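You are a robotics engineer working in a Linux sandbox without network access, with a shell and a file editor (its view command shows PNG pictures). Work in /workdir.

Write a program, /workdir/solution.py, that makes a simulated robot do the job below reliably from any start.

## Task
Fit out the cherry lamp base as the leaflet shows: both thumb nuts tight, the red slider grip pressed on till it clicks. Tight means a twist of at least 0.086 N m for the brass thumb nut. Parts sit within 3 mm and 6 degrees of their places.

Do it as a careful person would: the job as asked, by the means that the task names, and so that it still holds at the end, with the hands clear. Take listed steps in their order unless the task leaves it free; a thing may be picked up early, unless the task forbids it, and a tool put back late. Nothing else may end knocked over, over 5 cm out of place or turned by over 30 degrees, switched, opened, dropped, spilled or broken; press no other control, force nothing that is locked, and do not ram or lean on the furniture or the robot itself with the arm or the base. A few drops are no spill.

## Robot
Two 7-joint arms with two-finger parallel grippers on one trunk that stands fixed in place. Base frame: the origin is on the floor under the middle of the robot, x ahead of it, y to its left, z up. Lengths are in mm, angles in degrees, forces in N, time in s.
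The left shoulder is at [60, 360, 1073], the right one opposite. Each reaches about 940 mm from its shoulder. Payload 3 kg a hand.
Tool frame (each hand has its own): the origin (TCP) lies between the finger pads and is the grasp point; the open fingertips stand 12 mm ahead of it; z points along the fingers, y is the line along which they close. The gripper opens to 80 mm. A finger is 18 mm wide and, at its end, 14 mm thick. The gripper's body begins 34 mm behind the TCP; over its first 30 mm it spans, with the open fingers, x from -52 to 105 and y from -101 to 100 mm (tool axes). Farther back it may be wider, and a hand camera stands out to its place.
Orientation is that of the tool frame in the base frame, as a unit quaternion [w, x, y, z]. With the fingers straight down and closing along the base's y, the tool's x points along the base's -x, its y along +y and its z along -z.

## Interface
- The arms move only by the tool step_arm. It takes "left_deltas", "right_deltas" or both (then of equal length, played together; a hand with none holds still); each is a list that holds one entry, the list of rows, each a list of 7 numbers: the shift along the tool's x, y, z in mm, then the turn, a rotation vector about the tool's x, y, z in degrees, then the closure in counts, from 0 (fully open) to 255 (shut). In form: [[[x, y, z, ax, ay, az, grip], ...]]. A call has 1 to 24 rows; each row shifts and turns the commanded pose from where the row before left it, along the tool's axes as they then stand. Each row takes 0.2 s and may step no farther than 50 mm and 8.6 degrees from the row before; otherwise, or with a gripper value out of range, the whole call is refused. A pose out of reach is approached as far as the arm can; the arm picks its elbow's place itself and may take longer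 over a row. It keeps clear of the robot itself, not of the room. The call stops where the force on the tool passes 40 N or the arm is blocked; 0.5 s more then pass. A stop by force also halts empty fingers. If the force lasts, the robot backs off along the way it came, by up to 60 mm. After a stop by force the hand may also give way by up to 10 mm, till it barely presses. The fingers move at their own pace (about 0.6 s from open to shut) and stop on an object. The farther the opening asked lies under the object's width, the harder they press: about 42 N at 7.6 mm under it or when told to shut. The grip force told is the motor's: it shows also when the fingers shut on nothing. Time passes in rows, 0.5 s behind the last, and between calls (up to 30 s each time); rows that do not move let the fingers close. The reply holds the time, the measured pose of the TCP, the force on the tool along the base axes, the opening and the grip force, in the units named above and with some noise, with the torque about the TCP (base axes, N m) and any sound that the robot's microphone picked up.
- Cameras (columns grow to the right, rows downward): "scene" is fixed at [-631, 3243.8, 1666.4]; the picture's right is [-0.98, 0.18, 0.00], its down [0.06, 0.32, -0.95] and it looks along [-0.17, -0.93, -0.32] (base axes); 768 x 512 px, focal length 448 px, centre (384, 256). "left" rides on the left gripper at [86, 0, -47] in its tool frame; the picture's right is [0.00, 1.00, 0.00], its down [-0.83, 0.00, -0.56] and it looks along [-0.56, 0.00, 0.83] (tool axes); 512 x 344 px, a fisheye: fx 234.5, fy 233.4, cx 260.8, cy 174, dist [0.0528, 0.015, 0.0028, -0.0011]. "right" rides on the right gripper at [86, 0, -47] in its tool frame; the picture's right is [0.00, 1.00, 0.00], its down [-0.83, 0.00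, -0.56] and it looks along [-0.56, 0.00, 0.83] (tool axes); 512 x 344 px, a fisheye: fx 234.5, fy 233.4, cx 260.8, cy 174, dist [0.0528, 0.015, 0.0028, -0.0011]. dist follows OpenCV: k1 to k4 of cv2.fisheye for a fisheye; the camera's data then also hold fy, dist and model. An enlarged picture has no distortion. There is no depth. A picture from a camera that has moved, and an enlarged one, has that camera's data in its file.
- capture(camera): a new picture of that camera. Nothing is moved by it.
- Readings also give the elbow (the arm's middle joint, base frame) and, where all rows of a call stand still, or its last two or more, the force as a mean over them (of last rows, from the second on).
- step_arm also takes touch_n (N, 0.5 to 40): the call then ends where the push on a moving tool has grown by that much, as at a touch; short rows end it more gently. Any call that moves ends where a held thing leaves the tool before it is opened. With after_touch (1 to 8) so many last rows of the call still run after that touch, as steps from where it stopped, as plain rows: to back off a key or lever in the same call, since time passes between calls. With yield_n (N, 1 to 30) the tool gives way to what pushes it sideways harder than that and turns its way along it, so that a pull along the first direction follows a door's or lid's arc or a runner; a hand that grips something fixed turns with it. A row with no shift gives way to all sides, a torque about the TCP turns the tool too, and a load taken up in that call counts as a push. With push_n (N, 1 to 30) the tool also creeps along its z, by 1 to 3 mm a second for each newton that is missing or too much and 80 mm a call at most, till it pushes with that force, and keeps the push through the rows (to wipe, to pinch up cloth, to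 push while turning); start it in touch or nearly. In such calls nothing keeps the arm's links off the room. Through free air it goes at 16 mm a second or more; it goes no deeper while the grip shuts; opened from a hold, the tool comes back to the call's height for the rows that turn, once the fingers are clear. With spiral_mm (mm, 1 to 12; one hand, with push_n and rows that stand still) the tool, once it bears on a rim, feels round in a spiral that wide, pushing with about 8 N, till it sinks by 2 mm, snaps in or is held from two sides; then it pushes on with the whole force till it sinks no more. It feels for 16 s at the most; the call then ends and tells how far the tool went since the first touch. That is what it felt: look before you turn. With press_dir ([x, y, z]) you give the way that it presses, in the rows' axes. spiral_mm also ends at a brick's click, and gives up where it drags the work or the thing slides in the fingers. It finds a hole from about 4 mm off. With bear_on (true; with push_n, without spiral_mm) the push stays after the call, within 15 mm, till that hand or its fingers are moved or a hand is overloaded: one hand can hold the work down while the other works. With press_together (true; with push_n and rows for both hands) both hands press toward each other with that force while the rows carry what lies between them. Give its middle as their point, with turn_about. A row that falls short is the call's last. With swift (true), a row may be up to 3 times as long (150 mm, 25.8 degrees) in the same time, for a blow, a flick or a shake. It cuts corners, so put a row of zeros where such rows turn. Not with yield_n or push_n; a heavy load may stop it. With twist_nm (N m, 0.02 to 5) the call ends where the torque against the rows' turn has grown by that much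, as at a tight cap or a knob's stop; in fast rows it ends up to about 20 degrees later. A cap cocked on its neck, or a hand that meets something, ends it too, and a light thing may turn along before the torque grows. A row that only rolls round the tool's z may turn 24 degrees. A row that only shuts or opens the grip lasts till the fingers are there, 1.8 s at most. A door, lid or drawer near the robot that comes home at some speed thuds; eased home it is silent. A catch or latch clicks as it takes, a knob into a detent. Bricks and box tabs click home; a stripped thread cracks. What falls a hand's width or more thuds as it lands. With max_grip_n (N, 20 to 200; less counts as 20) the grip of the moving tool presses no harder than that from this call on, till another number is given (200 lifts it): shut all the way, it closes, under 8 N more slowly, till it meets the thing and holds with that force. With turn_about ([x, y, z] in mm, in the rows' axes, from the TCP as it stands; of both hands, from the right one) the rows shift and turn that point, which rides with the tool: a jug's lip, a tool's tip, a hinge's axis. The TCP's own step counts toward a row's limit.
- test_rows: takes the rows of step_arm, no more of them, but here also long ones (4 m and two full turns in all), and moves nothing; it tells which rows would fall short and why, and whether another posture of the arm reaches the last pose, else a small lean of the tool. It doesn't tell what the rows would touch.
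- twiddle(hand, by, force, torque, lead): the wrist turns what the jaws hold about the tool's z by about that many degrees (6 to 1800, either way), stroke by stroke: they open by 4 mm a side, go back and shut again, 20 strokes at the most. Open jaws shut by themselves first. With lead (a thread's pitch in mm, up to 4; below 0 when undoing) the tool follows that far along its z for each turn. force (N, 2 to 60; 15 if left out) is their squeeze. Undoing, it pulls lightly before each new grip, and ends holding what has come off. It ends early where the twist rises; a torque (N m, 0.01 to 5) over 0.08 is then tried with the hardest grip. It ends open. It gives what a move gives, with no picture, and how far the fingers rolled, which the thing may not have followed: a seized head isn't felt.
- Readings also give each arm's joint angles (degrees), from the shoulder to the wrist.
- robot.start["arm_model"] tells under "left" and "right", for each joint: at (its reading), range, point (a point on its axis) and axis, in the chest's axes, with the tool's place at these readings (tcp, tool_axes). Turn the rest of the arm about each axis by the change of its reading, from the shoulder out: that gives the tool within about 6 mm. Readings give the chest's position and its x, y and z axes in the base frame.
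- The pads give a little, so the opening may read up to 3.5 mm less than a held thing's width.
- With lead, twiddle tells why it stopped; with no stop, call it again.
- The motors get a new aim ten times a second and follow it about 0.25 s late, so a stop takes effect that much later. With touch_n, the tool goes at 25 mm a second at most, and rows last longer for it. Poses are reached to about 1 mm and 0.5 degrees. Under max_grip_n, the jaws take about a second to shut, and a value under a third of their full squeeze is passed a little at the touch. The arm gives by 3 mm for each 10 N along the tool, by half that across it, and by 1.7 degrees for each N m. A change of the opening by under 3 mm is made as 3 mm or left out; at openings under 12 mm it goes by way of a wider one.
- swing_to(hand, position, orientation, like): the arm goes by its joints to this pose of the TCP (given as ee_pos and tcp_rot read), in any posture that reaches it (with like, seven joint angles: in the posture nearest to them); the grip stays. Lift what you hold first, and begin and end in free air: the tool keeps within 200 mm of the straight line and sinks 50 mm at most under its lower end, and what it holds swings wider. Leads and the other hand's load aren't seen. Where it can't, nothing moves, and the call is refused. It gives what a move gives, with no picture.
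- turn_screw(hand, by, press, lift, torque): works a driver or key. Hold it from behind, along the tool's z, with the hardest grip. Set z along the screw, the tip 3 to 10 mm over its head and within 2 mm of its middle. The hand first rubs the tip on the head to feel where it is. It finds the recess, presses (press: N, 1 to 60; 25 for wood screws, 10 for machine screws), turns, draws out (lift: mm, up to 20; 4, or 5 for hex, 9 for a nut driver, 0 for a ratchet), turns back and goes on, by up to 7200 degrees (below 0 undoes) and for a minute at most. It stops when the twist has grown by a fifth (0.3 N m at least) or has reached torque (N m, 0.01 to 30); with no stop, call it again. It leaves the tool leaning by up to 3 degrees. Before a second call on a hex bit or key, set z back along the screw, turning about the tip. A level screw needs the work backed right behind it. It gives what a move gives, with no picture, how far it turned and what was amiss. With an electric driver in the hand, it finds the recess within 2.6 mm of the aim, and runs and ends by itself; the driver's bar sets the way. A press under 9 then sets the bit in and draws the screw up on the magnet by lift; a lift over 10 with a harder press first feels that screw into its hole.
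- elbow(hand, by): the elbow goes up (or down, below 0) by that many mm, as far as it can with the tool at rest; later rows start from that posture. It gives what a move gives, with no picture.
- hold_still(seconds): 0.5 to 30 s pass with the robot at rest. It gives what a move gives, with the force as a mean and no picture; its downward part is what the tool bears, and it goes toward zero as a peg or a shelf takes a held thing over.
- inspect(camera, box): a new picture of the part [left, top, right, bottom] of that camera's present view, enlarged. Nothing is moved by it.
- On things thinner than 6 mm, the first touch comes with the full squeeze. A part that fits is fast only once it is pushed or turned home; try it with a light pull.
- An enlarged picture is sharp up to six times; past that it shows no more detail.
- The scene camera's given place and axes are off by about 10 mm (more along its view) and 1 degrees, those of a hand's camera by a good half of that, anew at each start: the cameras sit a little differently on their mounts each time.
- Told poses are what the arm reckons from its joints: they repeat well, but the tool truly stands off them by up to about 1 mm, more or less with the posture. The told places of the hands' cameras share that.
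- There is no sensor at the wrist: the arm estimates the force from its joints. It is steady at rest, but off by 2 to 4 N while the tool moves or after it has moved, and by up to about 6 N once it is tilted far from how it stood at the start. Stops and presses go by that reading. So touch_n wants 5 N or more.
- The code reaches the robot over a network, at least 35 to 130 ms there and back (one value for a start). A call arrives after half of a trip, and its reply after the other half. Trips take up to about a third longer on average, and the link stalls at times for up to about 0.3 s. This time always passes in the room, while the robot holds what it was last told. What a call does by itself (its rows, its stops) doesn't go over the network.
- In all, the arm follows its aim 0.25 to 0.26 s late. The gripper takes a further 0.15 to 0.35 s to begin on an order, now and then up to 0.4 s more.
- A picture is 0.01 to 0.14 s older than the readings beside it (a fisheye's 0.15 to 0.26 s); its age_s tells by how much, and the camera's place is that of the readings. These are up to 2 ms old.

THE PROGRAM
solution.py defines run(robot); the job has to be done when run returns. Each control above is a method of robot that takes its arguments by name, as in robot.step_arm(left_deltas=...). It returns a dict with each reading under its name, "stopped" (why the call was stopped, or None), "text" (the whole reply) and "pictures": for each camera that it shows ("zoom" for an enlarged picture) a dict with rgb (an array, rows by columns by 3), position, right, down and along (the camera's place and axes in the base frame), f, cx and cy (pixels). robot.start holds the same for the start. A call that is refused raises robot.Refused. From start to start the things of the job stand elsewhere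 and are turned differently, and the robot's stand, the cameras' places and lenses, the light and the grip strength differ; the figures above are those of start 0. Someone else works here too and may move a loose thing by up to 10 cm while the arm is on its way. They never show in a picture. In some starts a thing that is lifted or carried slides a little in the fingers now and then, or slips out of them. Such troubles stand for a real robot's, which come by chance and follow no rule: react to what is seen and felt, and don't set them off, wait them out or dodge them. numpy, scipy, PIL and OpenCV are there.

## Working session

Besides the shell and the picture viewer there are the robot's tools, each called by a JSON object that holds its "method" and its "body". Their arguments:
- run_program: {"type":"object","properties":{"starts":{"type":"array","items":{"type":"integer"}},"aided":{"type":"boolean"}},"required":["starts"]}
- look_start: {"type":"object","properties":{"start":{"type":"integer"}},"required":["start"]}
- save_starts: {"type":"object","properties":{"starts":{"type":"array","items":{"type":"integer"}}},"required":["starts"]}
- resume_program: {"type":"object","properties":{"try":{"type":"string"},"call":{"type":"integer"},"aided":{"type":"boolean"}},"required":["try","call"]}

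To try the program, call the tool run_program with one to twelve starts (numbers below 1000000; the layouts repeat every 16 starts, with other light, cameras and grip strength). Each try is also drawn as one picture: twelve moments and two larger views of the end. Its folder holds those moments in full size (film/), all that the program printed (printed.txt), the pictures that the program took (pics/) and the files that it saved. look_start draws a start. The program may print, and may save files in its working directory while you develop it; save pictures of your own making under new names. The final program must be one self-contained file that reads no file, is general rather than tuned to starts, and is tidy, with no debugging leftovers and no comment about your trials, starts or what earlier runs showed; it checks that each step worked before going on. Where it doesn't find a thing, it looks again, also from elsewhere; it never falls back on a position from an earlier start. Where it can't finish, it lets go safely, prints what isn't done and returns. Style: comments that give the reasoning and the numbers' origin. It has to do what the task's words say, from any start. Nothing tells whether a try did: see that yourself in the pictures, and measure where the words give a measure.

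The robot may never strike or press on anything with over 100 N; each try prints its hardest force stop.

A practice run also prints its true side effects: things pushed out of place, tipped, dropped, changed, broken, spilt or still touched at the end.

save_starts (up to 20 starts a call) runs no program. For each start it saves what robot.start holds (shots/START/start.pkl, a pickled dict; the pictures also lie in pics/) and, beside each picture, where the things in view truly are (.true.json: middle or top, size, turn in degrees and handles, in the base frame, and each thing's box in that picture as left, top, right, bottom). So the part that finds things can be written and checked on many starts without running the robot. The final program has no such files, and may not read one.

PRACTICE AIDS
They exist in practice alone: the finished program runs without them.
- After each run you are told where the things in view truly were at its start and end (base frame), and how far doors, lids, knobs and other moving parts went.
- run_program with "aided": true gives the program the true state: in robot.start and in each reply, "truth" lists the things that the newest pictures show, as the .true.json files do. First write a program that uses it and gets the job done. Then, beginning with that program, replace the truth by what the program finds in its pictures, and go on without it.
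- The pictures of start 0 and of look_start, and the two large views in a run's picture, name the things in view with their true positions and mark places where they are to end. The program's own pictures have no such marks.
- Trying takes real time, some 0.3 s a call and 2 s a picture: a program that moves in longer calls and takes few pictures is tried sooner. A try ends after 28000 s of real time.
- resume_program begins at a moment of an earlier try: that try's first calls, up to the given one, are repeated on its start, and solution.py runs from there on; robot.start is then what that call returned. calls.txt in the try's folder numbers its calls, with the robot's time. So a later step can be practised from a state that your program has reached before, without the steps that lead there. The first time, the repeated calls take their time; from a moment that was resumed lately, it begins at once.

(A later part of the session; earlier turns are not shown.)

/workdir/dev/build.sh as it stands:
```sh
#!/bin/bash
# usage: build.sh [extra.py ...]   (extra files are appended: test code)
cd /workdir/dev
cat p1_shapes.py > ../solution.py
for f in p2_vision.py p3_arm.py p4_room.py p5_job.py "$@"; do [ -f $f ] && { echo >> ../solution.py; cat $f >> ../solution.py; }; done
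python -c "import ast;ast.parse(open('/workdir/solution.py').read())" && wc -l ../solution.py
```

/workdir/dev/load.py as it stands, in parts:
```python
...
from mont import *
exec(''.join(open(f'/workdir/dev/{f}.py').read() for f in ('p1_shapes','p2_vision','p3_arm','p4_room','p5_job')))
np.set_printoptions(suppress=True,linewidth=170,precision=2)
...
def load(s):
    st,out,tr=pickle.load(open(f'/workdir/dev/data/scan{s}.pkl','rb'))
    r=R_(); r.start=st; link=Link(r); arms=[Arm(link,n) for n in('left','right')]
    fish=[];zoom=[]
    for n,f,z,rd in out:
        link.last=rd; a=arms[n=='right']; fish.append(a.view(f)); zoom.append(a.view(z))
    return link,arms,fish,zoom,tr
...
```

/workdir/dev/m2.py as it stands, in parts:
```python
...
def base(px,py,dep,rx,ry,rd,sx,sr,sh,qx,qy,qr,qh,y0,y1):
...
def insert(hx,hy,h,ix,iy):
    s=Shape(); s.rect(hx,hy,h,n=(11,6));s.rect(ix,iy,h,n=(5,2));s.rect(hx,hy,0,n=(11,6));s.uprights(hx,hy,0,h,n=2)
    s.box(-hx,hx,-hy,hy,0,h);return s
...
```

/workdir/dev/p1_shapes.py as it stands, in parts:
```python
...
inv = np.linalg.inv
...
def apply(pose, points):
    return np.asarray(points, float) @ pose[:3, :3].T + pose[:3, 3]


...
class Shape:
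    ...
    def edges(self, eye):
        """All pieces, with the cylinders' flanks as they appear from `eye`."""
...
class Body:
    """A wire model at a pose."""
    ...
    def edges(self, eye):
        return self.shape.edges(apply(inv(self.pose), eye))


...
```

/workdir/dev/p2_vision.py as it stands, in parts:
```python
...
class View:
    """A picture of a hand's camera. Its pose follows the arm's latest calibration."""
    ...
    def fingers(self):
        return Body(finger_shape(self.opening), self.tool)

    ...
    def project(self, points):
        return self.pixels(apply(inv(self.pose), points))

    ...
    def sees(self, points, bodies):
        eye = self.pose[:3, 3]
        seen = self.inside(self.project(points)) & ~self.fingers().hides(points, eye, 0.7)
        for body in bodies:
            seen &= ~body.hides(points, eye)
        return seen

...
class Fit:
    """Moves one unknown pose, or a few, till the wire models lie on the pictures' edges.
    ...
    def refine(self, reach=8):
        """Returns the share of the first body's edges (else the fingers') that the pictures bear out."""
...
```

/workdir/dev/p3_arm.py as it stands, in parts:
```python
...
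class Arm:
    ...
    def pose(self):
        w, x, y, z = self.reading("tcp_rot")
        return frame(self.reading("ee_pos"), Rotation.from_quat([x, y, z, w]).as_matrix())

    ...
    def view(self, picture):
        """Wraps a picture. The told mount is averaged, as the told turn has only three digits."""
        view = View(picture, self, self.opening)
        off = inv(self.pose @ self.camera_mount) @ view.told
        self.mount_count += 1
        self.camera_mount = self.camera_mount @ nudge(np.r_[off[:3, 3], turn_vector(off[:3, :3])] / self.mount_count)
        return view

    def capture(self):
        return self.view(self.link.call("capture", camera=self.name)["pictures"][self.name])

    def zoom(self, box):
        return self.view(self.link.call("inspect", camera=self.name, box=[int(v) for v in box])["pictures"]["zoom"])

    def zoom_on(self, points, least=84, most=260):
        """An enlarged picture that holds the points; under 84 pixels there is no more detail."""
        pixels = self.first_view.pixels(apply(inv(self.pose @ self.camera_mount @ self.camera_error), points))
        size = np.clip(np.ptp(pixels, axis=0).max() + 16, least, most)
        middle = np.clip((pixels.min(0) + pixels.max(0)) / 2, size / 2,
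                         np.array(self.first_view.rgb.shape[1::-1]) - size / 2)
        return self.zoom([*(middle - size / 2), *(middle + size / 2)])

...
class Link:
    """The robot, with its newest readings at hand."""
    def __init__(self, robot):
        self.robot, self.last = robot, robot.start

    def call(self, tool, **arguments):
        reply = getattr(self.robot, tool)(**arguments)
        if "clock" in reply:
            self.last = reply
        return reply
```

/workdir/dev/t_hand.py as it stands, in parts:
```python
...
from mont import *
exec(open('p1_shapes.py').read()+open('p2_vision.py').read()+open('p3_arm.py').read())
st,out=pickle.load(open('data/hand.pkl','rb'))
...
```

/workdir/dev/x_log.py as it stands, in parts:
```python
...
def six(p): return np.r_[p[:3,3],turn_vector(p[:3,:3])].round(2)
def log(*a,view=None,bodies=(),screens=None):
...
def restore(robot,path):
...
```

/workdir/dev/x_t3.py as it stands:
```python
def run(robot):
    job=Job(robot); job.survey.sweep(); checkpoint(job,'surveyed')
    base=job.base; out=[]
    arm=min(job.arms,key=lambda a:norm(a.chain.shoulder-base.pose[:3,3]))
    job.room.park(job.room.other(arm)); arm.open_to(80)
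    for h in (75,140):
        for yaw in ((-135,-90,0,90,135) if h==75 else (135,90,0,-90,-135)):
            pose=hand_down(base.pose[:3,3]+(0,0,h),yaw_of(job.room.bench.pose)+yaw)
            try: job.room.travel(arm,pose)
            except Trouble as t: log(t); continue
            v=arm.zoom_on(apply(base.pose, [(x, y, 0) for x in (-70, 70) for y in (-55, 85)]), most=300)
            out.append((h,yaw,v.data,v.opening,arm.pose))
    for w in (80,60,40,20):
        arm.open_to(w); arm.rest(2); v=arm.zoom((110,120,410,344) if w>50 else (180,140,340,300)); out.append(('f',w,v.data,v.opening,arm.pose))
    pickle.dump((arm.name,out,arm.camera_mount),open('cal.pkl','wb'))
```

```bash
cd /workdir/dev && cat > lib.py <<'EOF'
import pickle,numpy as np,sys,cv2,glob,subprocess
sys.path.insert(0,'/workdir/dev')
from mont import mont
src=''.join(open('/workdir/dev/'+f).read()+'\n' for f in ('p1_shapes.py','p2_vision.py','p3_arm.py','p4_room.py','p5_job.py','x_log.py'))
__name__='sol'
exec(compile(src,'sol','exec'),globals())
class R: start=None
def overlay(view,bodies,screens=None):
    im=np.ascontiguousarray((255*(view.rgb[...,::-1]/255)**0.7).astype(np.uint8))
    for b in bodies:
        p=apply(b.pose,b.edges(view.pose[:3,3])); p=p[view.sees(p[:,::2],bodies if screens is None else screens).all(1)]
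        for q in view.project(p): cv2.polylines(im,[(q[1:4]*16).astype(np.int32)],False,(0,255,0),1,cv2.LINE_AA,4)
    return im[::-1,::-1]
EOF
cat > t_cal.py <<'EOF'
exec(open('/workdir/dev/lib.py').read())
for s in (1,20,29):
    d=f'/workdir/runs/024_start{s}/'
    job=restore(R,glob.glob(d+'state*')[0]); name,out,mount=pickle.load(open(d+'cal.pkl','rb'))
    arm=job.arms[name=='right']; arm.camera_mount=mount; e0=arm.camera_error.copy(); b0=job.base.pose.copy()
    print(s,'scan',six(e0),six(b0))
    V={(h,y):View(p,arm,o) for h,y,p,o,_ in out}
    F=[v for k,v in V.items() if k[0]=='f']
    def go(label,keys,fv):
        arm.camera_error=e0.copy(); b=Body(job.base.shape,b0.copy())
        f=Fit([V[k] for k in keys],[(b,(4,4,1,0.2,0.2,1))],camera=(2,2,2,.6,.6,.6),finger_views=fv); f.refine(24); f.refine(6)
        print('  %-14s'%label,f.support.round(2),six(arm.camera_error),six(b.pose)); return b
    K=[k for k in V if k[0]!='f']
    go('low',[k for k in K if k[0]==75],[])
    go('low+f',[k for k in K if k[0]==75],F)
    go('3',[k for k in K if (k[0]==75 and abs(k[1])==90) or k==(140,0)],[])
    go('3+f',[k for k in K if (k[0]==75 and abs(k[1])==90) or k==(140,0)],F[:1])
    go('all+f',K,F)
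    b=go('all',K,[])
    for k in K:
        c=Body(b.shape,b.pose); sup=Fit([V[k]],[(c,(1.5,1.5,0.05,0.02,0.02,0.6))]).refine(8); print('     ',k,round(sup,2),six(inv(b.pose)@c.pose))
    for v in F:
        c=v.fingers(); p=c.pose.copy()
        e=arm.camera_error.copy(); f=Fit([],[],camera=(2,2,2,.01,.01,.01),finger_views=[v]); f.refine(12); print('      finger',v.opening,f.support.round(2),(mount[:3,:3]@(inv(e)@arm.camera_error)[:3,3]).round(2)); arm.camera_error=e
EOF
python t_cal.py
```

```text
1 scan [3.62 1.66 0.77 0.08 0.28 0.13] [ 758.65 -168.41  785.88   -0.01   -0.01  -98.66]
  low            [0.63 0.  ] [ 3.74  1.66  1.07 -0.08  0.34  0.16] [ 759.16 -167.95  785.98    0.11    0.09  -98.62]
  low+f          [0.63 0.77] [ 3.42  1.53  1.15 -0.11  0.45  0.17] [ 759.16 -167.96  785.87    0.13    0.11  -98.59]
  3              [0.67 0.  ] [ 3.77  1.45  1.14 -0.11  0.35  0.18] [ 759.22 -168.1   785.98   -0.02    0.    -98.61]
  3+f            [0.67 0.82] [ 3.82  1.4   1.04 -0.14  0.31  0.31] [ 759.21 -168.11  786.08    0.01    0.02  -98.74]
  all+f          [0.64 0.77] [ 3.42  1.63  1.15 -0.06  0.44  0.16] [ 759.21 -167.98  785.83    0.12    0.15  -98.52]
  all            [0.64 0.  ] [ 3.57  1.83  1.05 -0.02  0.39  0.17] [ 759.2  -167.98  785.98    0.1     0.14  -98.55]
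      (75, -90) 0.68 [ 0.32  0.01 -0.    0.   -0.   -0.07]
      (75, 0) 0.65 [-0.08 -0.25  0.01 -0.    0.   -0.11]
      (75, 90) 0.62 [-0.12  0.07  0.    0.   -0.   -0.15]
      (75, 135) 0.63 [-0.11 -0.02  0.    0.    0.    0.07]
      (140, 135) 0.72 [-0.22  0.24  0.   -0.    0.   -0.19]
      (140, 90) 0.67 [-0.06 -0.34 -0.    0.    0.   -0.01]
      (140, 0) 0.71 [0.25 0.06 0.01 0.   0.   0.11]
      (140, -90) 0.65 [-0.18  0.07 -0.01 -0.   -0.   -0.06]
      finger 80.1 [0.83] [ 0.32 -0.11  0.03]
      finger 59.9 [0.85] [ 0.2  -0.09  0.11]
      finger 40.0 [0.65] [ 0.09 -0.05  0.13]
      finger 19.9 [0.76] [-0.14 -0.12  0.24]
20 scan [ 1.22 -5.45  0.7   0.14 -0.27  0.02] [ 745.24 -176.19  785.51    0.      0.01 -102.87]
  low            [0.55 0.  ] [ 1.63 -6.02  1.52 -0.02 -0.52 -0.15] [ 745.33 -178.69  785.75    0.08    0.05 -102.69]
  low+f          [0.55 0.78] [ 1.78 -5.6   1.01  0.01 -0.58  0.05] [ 745.33 -178.7   786.35    0.09    0.05 -102.89]
  3              [0.65 0.  ] [ 1.86 -6.01  1.55 -0.03 -0.55 -0.19] [ 745.33 -179.37  785.77    0.03    0.   -102.68]
  3+f            [0.64 0.82] [ 2.23 -5.75  1.21 -0.02 -0.7   0.18] [ 745.31 -179.34  786.17    0.06    0.02 -103.08]
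  all+f          [0.54 0.78] [ 1.78 -5.49  0.91  0.09 -0.58  0.05] [ 745.18 -178.87  786.26    0.01    0.03 -102.9 ]
  all            [0.54 0.  ] [ 1.55 -5.99  1.36  0.04 -0.49 -0.08] [ 745.19 -178.87  785.7     0.03    0.03 -102.75]
      (75, -90) 0.64 [0.77 0.14 0.01 0.   0.   0.03]
      (75, 0) 0.59 [-0.42 -0.16  0.01 -0.    0.   -0.02]
      (75, 90) 0.59 [ 0.6   0.44  0.   -0.   -0.    0.  ]
      (75, 135) 0.58 [-0.11  0.15  0.01 -0.    0.   -0.18]
      (140, 135) 0.56 [ 1.94 -0.41 -0.01 -0.   -0.   -0.28]
      (140, 90) 0.62 [-0.19 -0.28  0.   -0.    0.   -0.19]
      (140, 0) 0.68 [ 0.49 -0.03 -0.   -0.    0.   -0.04]
      (140, -90) 0.65 [-0.43 -0.02  0.   -0.   -0.    0.05]
      finger 80.1 [0.81] [-0.11 -0.07 -0.39]
      finger 60.1 [0.78] [-0.07 -0.06 -0.44]
      finger 40.0 [0.71] [-0.18 -0.03 -0.58]
      finger 20.0 [0.71] [-0.07  0.02 -0.72]
29 scan [ 1.67 -0.89 -2.89 -0.07 -0.55 -0.21] [738.86 301.64 785.87  -0.     0.01 -43.28]
  low            [0.62 0.  ] [ 1.58 -1.38 -2.53 -0.37 -0.48 -0.2 ] [739.61 301.8  786.01   0.11  -0.06 -43.39]
  low+f          [0.61 0.78] [ 1.57 -1.02 -2.53 -0.27 -0.49 -0.21] [739.61 301.76 786.08   0.12  -0.04 -43.39]
  3              [0.68 0.  ] [ 1.73 -1.45 -2.74 -0.32 -0.53 -0.23] [739.67 301.93 785.98   0.01  -0.03 -43.35]
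  3+f            [0.68 0.83] [ 1.55 -1.1  -2.84 -0.23 -0.5  -0.23] [739.66 301.8  786.1   -0.    -0.   -43.34]
  all+f          [0.6  0.79] [ 1.72 -0.65 -2.6  -0.06 -0.58 -0.22] [739.6  301.64 785.84   0.01   0.04 -43.38]
  all            [0.6 0. ] [ 1.73 -0.59 -2.57 -0.05 -0.57 -0.29] [739.6  301.65 785.87   0.01   0.04 -43.31]
      (75, -135) 0.6 [-0.05  0.02 -0.01  0.    0.    0.05]
      (75, -90) 0.65 [ 0.11  0.11  0.    0.    0.   -0.03]
      (75, 0) 0.62 [-0.02 -0.12  0.01 -0.   -0.   -0.06]
      (75, 135) 0.59 [-0.69  0.31  0.01  0.    0.    0.03]
      (140, 135) 0.69 [ 0.24 -0.43  0.01  0.    0.    0.07]
      (140, 0) 0.67 [ 0.09  0.11 -0.   -0.   -0.    0.05]
      (140, -90) 0.68 [-0.23 -0.17 -0.   -0.   -0.   -0.11]
      (140, -135) 0.65 [-0.26  0.27 -0.    0.   -0.    0.14]
      finger 80.1 [0.83] [ 0.36 -0.14 -0.22]
      finger 59.8 [0.83] [ 0.11 -0.09 -0.04]
      finger 39.9 [0.72] [ 0.06 -0.04 -0.  ]
      finger 19.9 [0.76] [-0.15 -0.1   0.1 ]
```

```bash
cd /workdir/dev && python - <<'EOF'
import re
s=open('p3_arm.py').read()
s=s.replace('''    def capture(self):
        return''','''    def capture(self):
        self.link.settle()
        return''')
s=s.replace('''    def zoom(self, box):
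        return''','''    def zoom(self, box):
        self.link.settle()
        return''')
s=s.replace('''        self.robot, self.last = robot, robot.start
''','''        self.robot, self.last = robot, robot.start
        self.moved = False
''')
s=s.replace('''            self.last = reply
        return reply
''','''            self.last = reply
        self.moved = tool in ("step_arm", "swing_to", "twiddle")
        return reply

    def settle(self):
        """A move's last millimetres come late, and a picture is up to 0.26 s older than its pose."""
        if self.moved:
            self.call("hold_still", seconds=0.6)
''')
open('p3_arm.py','w').write(s)
s=open('x_t3.py').read()
s=s.replace("            v=arm.zoom_on(","            p=arm.pose; job.link.settle(); log('settle',six(inv(p)@arm.pose),six(inv(pose)@arm.pose))\n            v=arm.zoom_on(")
open('x_t3.py','w').write(s)
EOF
sed -i "s/            log('found', part.name, .*$/            log('found', part.name, *[f'{s:.2f}@{p[:3, 3].round(1)}' for s, p in sorted(found, key=lambda f: -f[0])[:2]])/" p5_job.py; ./build.sh x_log.py x_t3.py; python -c "
import pickle
for s in (1,20,29): print([round(p['age_s'],2) if 'age_s' in p else list(p) for h,y,p,o,_ in pickle.load(open(f'/workdir/runs/024_start{s}/cal.pkl','rb'))[1]][:3])"
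```

```text
1524 ../solution.py
[0.21, 0.21, 0.23]
[0.26, 0.24, 0.23]
[0.16, 0.15, 0.17]
```

{"method": "run_program", "body": {"starts": [20]}}

```text
start 20: the program ran to its end; ended at 89 s after 82 calls; force stops 0; side effects: none; picture: runs/025_start20/film.png
truly, at the start (base frame, mm): cherry lamp base middle [771.0, -186.0, 785.0], turned -103.0 degrees; pocket liner middle [824.0, 137.0, 753.0], turned -16.0 degrees; dimmer module middle [719.0, 9.0, 760.0], turned -6.0 degrees; dimmer insert middle [607.0, -73.0, 745.0], turned -116.0 degrees; stepped switch plate middle [792.0, -412.0, 756.0], turned 0.0 degrees; pierced dome middle [670.0, -417.0, 758.0], turned -154.0 degrees; brass thumb nut middle [575.0, -203.0, 745.0], turned 10.0 degrees; brass thumb nut middle [876.0, -422.0, 745.0], turned 148.0 degrees; slider grip middle [611.0, 12.0, 746.0], turned 75.0 degrees; small buffing block middle [587.0, 200.0, 758.0], turned -84.0 degrees; dusting brush middle [662.0, 160.0, 775.0], turned -90.0 degrees; filler wax stick middle [652.0, 220.0, 771.0], turned -90.0 degrees
truly, at the end (base frame, mm): cherry lamp base middle [771.0, -186.0, 785.0], turned -103.0 degrees; pocket liner middle [824.0, 137.0, 753.0], turned -16.0 degrees; dimmer module middle [719.0, 9.0, 760.0], turned -6.0 degrees; dimmer insert middle [607.0, -73.0, 745.0], turned -116.0 degrees; stepped switch plate middle [792.0, -412.0, 756.0], turned 0.0 degrees; pierced dome middle [670.0, -417.0, 758.0], turned -154.0 degrees; brass thumb nut middle [575.0, -203.0, 745.0], turned 10.0 degrees; brass thumb nut middle [876.0, -422.0, 745.0], turned 148.0 degrees; slider grip middle [611.0, 12.0, 746.0], turned 75.0 degrees; leaflet middle [1015.0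, -197.0, 873.0], turned -94.0 degrees; dusting brush middle [662.0, 160.0, 775.0], turned -90.0 degrees; sealed polish flask middle [712.0, 215.0, 776.0], turned -90.0 degrees; sealed wax pot middle [787.0, 210.0, 757.0], turned -90.0 degrees; filler wax stick middle [652.0, 220.0, 771.0], turned -90.0 degrees; small buffing block middle [587.0, 200.0, 758.0], turned -84.0 degrees
[32 c40] found switch plate 0.92@[ 791.8 -409.9  752.1] 0.69@[ 799.6 -413.4  740.3]
[32 c40] found dimmer module 1.11@[717.6  10.  740.5]
[32 c40] found pocket liner 1.28@[822.2 139.2 740.4] 0.75@[840.8 134.3 740.4]
[32 c40] found dimmer insert 1.41@[605.2 -72.  740.8] 0.78@[600.  -82.4 740.6]
[32 c40] found pierced dome 0.92@[ 669.6 -416.6  740.3]
[32 c40] found slider grip 1.15@[609.2  12.5 740.6]
[32 c40] found thumb nut 1.02@[ 574.2 -202.5  740.4] 0.89@[ 875.5 -420.2  740.3]
[32 c40] found thumb nut 0.89@[ 875.5 -420.2  740.3]
[32 c40] checkpoint surveyed
[47 c42] the right arm has no clear way to [ 744. -178.  861.]
[52 c44] settle [-0.2  -0.   -0.2   0.   -0.   -0.16] [ 0.62  0.76 -0.28 -0.    0.16 -0.15]
[56 c47] settle [-0.    0.1   0.   -0.   -0.    0.11] [-0.66  0.72 -0.38 -0.11  0.23 -0.05]
[60 c50] settle [-0.1  0.1  0.1  0.   0.   0. ] [ 0.37 -0.35 -0.18 -0.08  0.24  0.02]
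[63 c53] settle [-0.14 -0.14 -0.   -0.   -0.    0.21] [ 0.37 -0.13 -0.08 -0.06  0.15 -0.05]
[65 c56] settle [ 0.   -0.14  0.2  -0.   -0.    0.11] [-0.26 -0.06 -0.08 -0.06  0.15 -0.05]
[68 c59] settle [ 0.   -0.1  -0.1   0.   -0.   -0.08] [ 0.07 -0.05 -0.48 -0.08  0.08  0.1 ]
[72 c62] settle [-0.1  -0.1   0.1   0.    0.   -0.11] [ 0.24  0.53 -0.28 -0.11 -0.    0.06]
[76 c65] settle [ 0.1   0.   -0.1   0.    0.   -0.08] [ 0.03 -0.25 -0.28  0.    0.    0.02]
[76 c66] the right arm has no clear way to [ 744. -178.  926.]
```

```bash
cd /workdir/dev && sed -i "s/for s in (1,20,29):/for s in sys.argv[1:]:/; s#d=f'/workdir/runs/024_start{s}/'#d=f'/workdir/runs/{s}/'#" t_cal.py && python t_cal.py 025_start20
```

```text
025_start20 scan [ 1.46 -5.49  0.72  0.19 -0.43  0.01] [ 744.35 -178.33  786.22    0.01    0.03 -103.05]
  low            [0.6 0. ] [ 1.69 -5.9   1.14 -0.01 -0.52 -0.04] [ 745.23 -179.05  786.36    0.05    0.04 -102.9 ]
  low+f          [0.6  0.78] [ 1.74 -5.6   0.77  0.02 -0.54  0.06] [ 745.24 -179.06  786.77    0.04    0.04 -103.  ]
  3              [0.64 0.  ] [ 1.89 -5.86  1.08 -0.05 -0.6  -0.1 ] [ 745.26 -179.15  786.33    0.02    0.02 -102.87]
  3+f            [0.64 0.82] [ 2.11 -5.82  1.01 -0.05 -0.69  0.13] [ 745.25 -179.14  786.4     0.05    0.04 -103.13]
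  all+f          [0.63 0.78] [ 1.76 -5.72  0.83 -0.06 -0.56  0.05] [ 745.25 -179.03  786.82    0.1     0.12 -103.03]
  all            [0.63 0.  ] [ 1.57 -6.03  1.2  -0.08 -0.5  -0.04] [ 745.25 -179.03  786.38    0.1     0.12 -102.92]
      (75, -90) 0.64 [ 0.47  0.06 -0.   -0.   -0.    0.11]
      (75, 0) 0.59 [ 0.02 -0.04  0.01  0.    0.    0.04]
      (75, 90) 0.58 [ 0.05  0.16 -0.    0.   -0.    0.09]
      (75, 135) 0.59 [-0.08 -0.1   0.    0.    0.   -0.04]
      (140, 135) 0.69 [-0.18  0.06  0.01 -0.    0.   -0.09]
      (140, 90) 0.62 [ 0.03 -0.08 -0.    0.    0.   -0.04]
      (140, 0) 0.69 [ 0.06 -0.06 -0.   -0.   -0.    0.04]
      (140, -90) 0.65 [ 0.01  0.08 -0.   -0.   -0.   -0.02]
      finger 80.1 [0.82] [-0.02 -0.03 -0.24]
      finger 60.1 [0.78] [ 0.06 -0.02 -0.23]
      finger 40.0 [0.74] [-0.09 -0.01 -0.53]
      finger 20.0 [0.72] [-0.04  0.02 -0.54]
```

```bash
cd /workdir/dev
cat > x_t2.py <<'EOF'
def short(r): return ' | '.join(l for l in r['text'].split('\n') if not l.startswith(('left_','chest','right_j','right_el','right_ee','right_tcp','right_force','right_mean','right_gr')))[:230]
def run(robot):
    def nut(r): return [t for t in r.get('truth',[]) if 'nut' in str(t)][:1]
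    print(nut(robot.capture(camera='right')))
    for t in (0.12,0.12,0.15,0.2,0.25,0.3,0.4,0.5,0.7):
        r=robot.twiddle(hand='right',by=120,lead=0.8,torque=t)
        n=nut(robot.capture(camera='right'))
        print(t,short(r),[(k,v) for k,v in n[0].items() if k not in('box','size','name')] if n else None)
EOF
./build.sh x_log.py x_t2.py
```

```text
1516 ../solution.py
```

{"method": "resume_program", "body": {"try": "runs/018_start1", "call": 159, "aided": true}}

```text
start 1: the program ran to its end; ended at 558 s after 19 calls; force stops 0; side effects: none; picture: runs/026_start1/film.png
truly, at the start (base frame, mm): cherry lamp base middle [785.0, -172.0, 785.0], turned -99.0 degrees; pocket liner middle [630.0, -115.0, 753.0], turned -169.0 degrees; dimmer module middle [790.0, 17.0, 760.0], turned -2.0 degrees; dimmer insert middle [632.0, 72.0, 745.0], turned -55.0 degrees; stepped switch plate middle [792.0, -412.0, 756.0], turned 0.0 degrees; pierced dome middle [561.0, -325.0, 758.0], turned -21.0 degrees; brass thumb nut middle [623.0, -442.0, 745.0], turned 168.0 degrees; brass thumb nut middle [696.0, -431.0, 745.0], turned 127.0 degrees; slider grip middle [642.0, -260.0, 746.0], turned 43.0 degrees; small buffing block middle [587.0, 200.0, 758.0], turned -84.0 degrees; dusting brush middle [662.0, 160.0, 775.0], turned -90.0 degrees; filler wax stick middle [652.0, 220.0, 771.0], turned -90.0 degrees; sealed polish flask middle [712.0, 215.0, 776.0], turned -90.0 degrees; sealed wax pot middle [787.0, 210.0, 757.0], turned -90.0 degrees
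truly, at the end (base frame, mm): cherry lamp base middle [784.0, -172.0, 785.0], turned -99.0 degrees; dimmer module middle [759.0, -167.0, 783.0], turned 82.0 degrees; dimmer insert middle [760.0, -168.0, 791.0], turned 82.0 degrees; stepped switch plate middle [759.0, -167.0, 790.0], turned 81.0 degrees; pierced dome middle [561.0, -325.0, 758.0], turned -21.0 degrees; brass thumb nut middle [766.0, -123.0, 799.0], turned -144.0 degrees; brass thumb nut middle [696.0, -431.0, 745.0], turned 127.0 degrees; slider grip middle [642.0, -260.0, 746.0], turned 43.0 degrees; leaflet middle [1014.0, -179.0, 873.0], turned -90.0 degrees; dusting brush middle [662.0, 160.0, 775.0], turned -90.0 degrees; sealed wax pot middle [787.0, 210.0, 757.0], turned -90.0 degrees; sealed polish flask middle [712.0, 215.0, 776.0], turned -90.0 degrees; filler wax stick middle [652.0, 220.0, 771.0], turned -90.0 degrees; small buffing block middle [587.0, 200.0, 758.0], turned -84.0 degrees
[{'name': 'brass thumb nut', 'centre': [766.0, -122.0, 799.0], 'size': [16.0, 15.0, 11.0], 'yaw': -136.0, 'tilt': 0, 'foot_top_z': [794.0, 805.0]}]
0.12 clock: 389.5 | right_ft_torque: [-0.08, 0.1, 0.01] | fingers rolled: 64.0 | strokes: 3 | stopped: the twist at the wrist rose to the torque asked for [('centre', [766.0, -122.0, 799.0]), ('yaw', -137.0), ('tilt', 0), ('foot_top_z', [794.0, 805.0])]
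0.12 clock: 415.4 | right_ft_torque: [0.1, 0.11, -0.01] | fingers rolled: 120.0 | strokes: 3 [('centre', [766.0, -122.0, 799.0]), ('yaw', -139.0), ('tilt', 0), ('foot_top_z', [794.0, 805.0])]
0.15 clock: 439.4 | right_ft_torque: [-0.03, 0.12, -0.05] | fingers rolled: 61.0 | strokes: 3 | stopped: the twist at the wrist rose to the torque asked for [('centre', [766.0, -122.0, 799.0]), ('yaw', -141.0), ('tilt', 0), ('foot_top_z', [794.0, 805.0])]
0.2 clock: 457.9 | right_ft_torque: [0.14, 0.19, -0.21] | fingers rolled: 120.0 | strokes: 3 [('centre', [766.0, -123.0, 799.0]), ('yaw', -141.0), ('tilt', 0), ('foot_top_z', [794.0, 805.0])]
0.25 clock: 492.4 | right_ft_torque: [0.23, 0.39, -0.27] | fingers rolled: 90.0 | strokes: 5 | stopped: the twist at the wrist rose to the torque asked for [('centre', [766.0, -123.0, 799.0]), ('yaw', -143.0), ('tilt', 0), ('foot_top_z', [794.0, 805.0])]
0.3 clock: 509.2 | right_ft_torque: [0.21, 0.35, -0.02] | fingers rolled: 120.0 | strokes: 3 [('centre', [766.0, -123.0, 799.0]), ('yaw', -143.0), ('tilt', 0), ('foot_top_z', [794.0, 805.0])]
0.4 clock: 525.7 | right_ft_torque: [0.07, 0.16, -0.34] | fingers rolled: 120.0 | strokes: 3 [('centre', [766.0, -123.0, 799.0]), ('yaw', -143.0), ('tilt', 0), ('foot_top_z', [794.0, 805.0])]
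0.5 clock: 542.2 | right_ft_torque: [0.11, 0.46, -0.11] | fingers rolled: 120.0 | strokes: 3 [('centre', [766.0, -123.0, 799.0]), ('yaw', -144.0), ('tilt', 0), ('foot_top_z', [794.0, 805.0])]
0.7 clock: 558.2 | right_ft_torque: [0.06, 0.06, -0.09] | fingers rolled: 120.0 | strokes: 3 [('centre', [766.0, -123.0, 799.0]), ('yaw', -144.0), ('tilt', 0), ('foot_top_z', [794.0, 805.0])]
```

```bash
cd /workdir/dev && cat > x_t2.py <<'EOF'
def run(robot):
    def nut(r): return [t['yaw'] for t in r.get('truth',[]) if 'nut' in t['name'] and t['centre'][2]>780]
    def step(a,g,n=1,**k):
        r=robot.step_arm(right_deltas=[[[0,0,0,0,0,a/n,g]]*n+[[0,0,0,0,0,0,g]]*3],**k); return r
    for label,g,k in (('open',176,{}),('20N',255,dict(max_grip_n=20)),('open',176,{}),('30N',255,dict(max_grip_n=30)),('open',176,{}),('full',255,dict(max_grip_n=200)),('open',176,{})):
        step(0,176); step(-30,176,4); step(6,176); r=robot.step_arm(right_deltas=[[[0,0,0,0,0,0,g]]],**k); r=step(0,g)
        t=[r['right_ft_torque'][2]]
        for i in range(6):
            r=step(4,g,2); t.append(r['right_ft_torque'][2])
        print(label,r['right_grasp_force'],t,nut(robot.capture(camera='right')))
EOF
./build.sh x_log.py x_t2.py
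```

```text
1518 ../solution.py
```

{"method": "resume_program", "body": {"try": "runs/018_start1", "call": 159, "aided": true}}

```text
start 1: the program ran to its end; ended at 494 s after 84 calls; force stops 0; side effects: none; picture: runs/027_start1/film.png
truly, at the start (base frame, mm): cherry lamp base middle [785.0, -172.0, 785.0], turned -99.0 degrees; pocket liner middle [630.0, -115.0, 753.0], turned -169.0 degrees; dimmer module middle [790.0, 17.0, 760.0], turned -2.0 degrees; dimmer insert middle [632.0, 72.0, 745.0], turned -55.0 degrees; stepped switch plate middle [792.0, -412.0, 756.0], turned 0.0 degrees; pierced dome middle [561.0, -325.0, 758.0], turned -21.0 degrees; brass thumb nut middle [623.0, -442.0, 745.0], turned 168.0 degrees; brass thumb nut middle [696.0, -431.0, 745.0], turned 127.0 degrees; slider grip middle [642.0, -260.0, 746.0], turned 43.0 degrees; small buffing block middle [587.0, 200.0, 758.0], turned -84.0 degrees; dusting brush middle [662.0, 160.0, 775.0], turned -90.0 degrees; filler wax stick middle [652.0, 220.0, 771.0], turned -90.0 degrees; sealed polish flask middle [712.0, 215.0, 776.0], turned -90.0 degrees; sealed wax pot middle [787.0, 210.0, 757.0], turned -90.0 degrees
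truly, at the end (base frame, mm): cherry lamp base middle [784.0, -172.0, 785.0], turned -99.0 degrees; dimmer module middle [760.0, -167.0, 783.0], turned 82.0 degrees; dimmer insert middle [760.0, -168.0, 791.0], turned 82.0 degrees; stepped switch plate middle [759.0, -167.0, 790.0], turned 81.0 degrees; pierced dome middle [561.0, -325.0, 758.0], turned -21.0 degrees; brass thumb nut middle [766.0, -122.0, 799.0], turned -142.0 degrees; brass thumb nut middle [696.0, -431.0, 745.0], turned 127.0 degrees; slider grip middle [642.0, -260.0, 746.0], turned 43.0 degrees; leaflet middle [1014.0, -179.0, 873.0], turned -90.0 degrees; dusting brush middle [662.0, 160.0, 775.0], turned -90.0 degrees; sealed wax pot middle [787.0, 210.0, 757.0], turned -90.0 degrees; sealed polish flask middle [712.0, 215.0, 776.0], turned -90.0 degrees; filler wax stick middle [652.0, 220.0, 771.0], turned -90.0 degrees; small buffing block middle [587.0, 200.0, 758.0], turned -84.0 degrees
open 0.0 [-0.23, -0.08, -0.1, -0.14, -0.11, -0.16, -0.08] [-136.0]
20N 19.0 [-0.05, -0.09, -0.12, -0.14, -0.1, 0.04, 0.0] [-136.0]
open 0.1 [-0.18, -0.06, 0.16, 0.1, -0.07, -0.09, -0.09] [-136.0]
30N 23.3 [-0.04, -0.06, -0.02, -0.05, -0.08, 0.03, 0.06] [-136.0]
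open 0.1 [-0.12, -0.05, -0.12, -0.03, -0.17, -0.13, -0.16] [-136.0]
full 43.4 [-0.08, -0.07, -0.11, -0.27, -0.21, -0.11, -0.07] [-142.0]
open 0.1 [-0.17, -0.23, -0.2, -0.28, -0.31, -0.26, -0.33] [-142.0]
```

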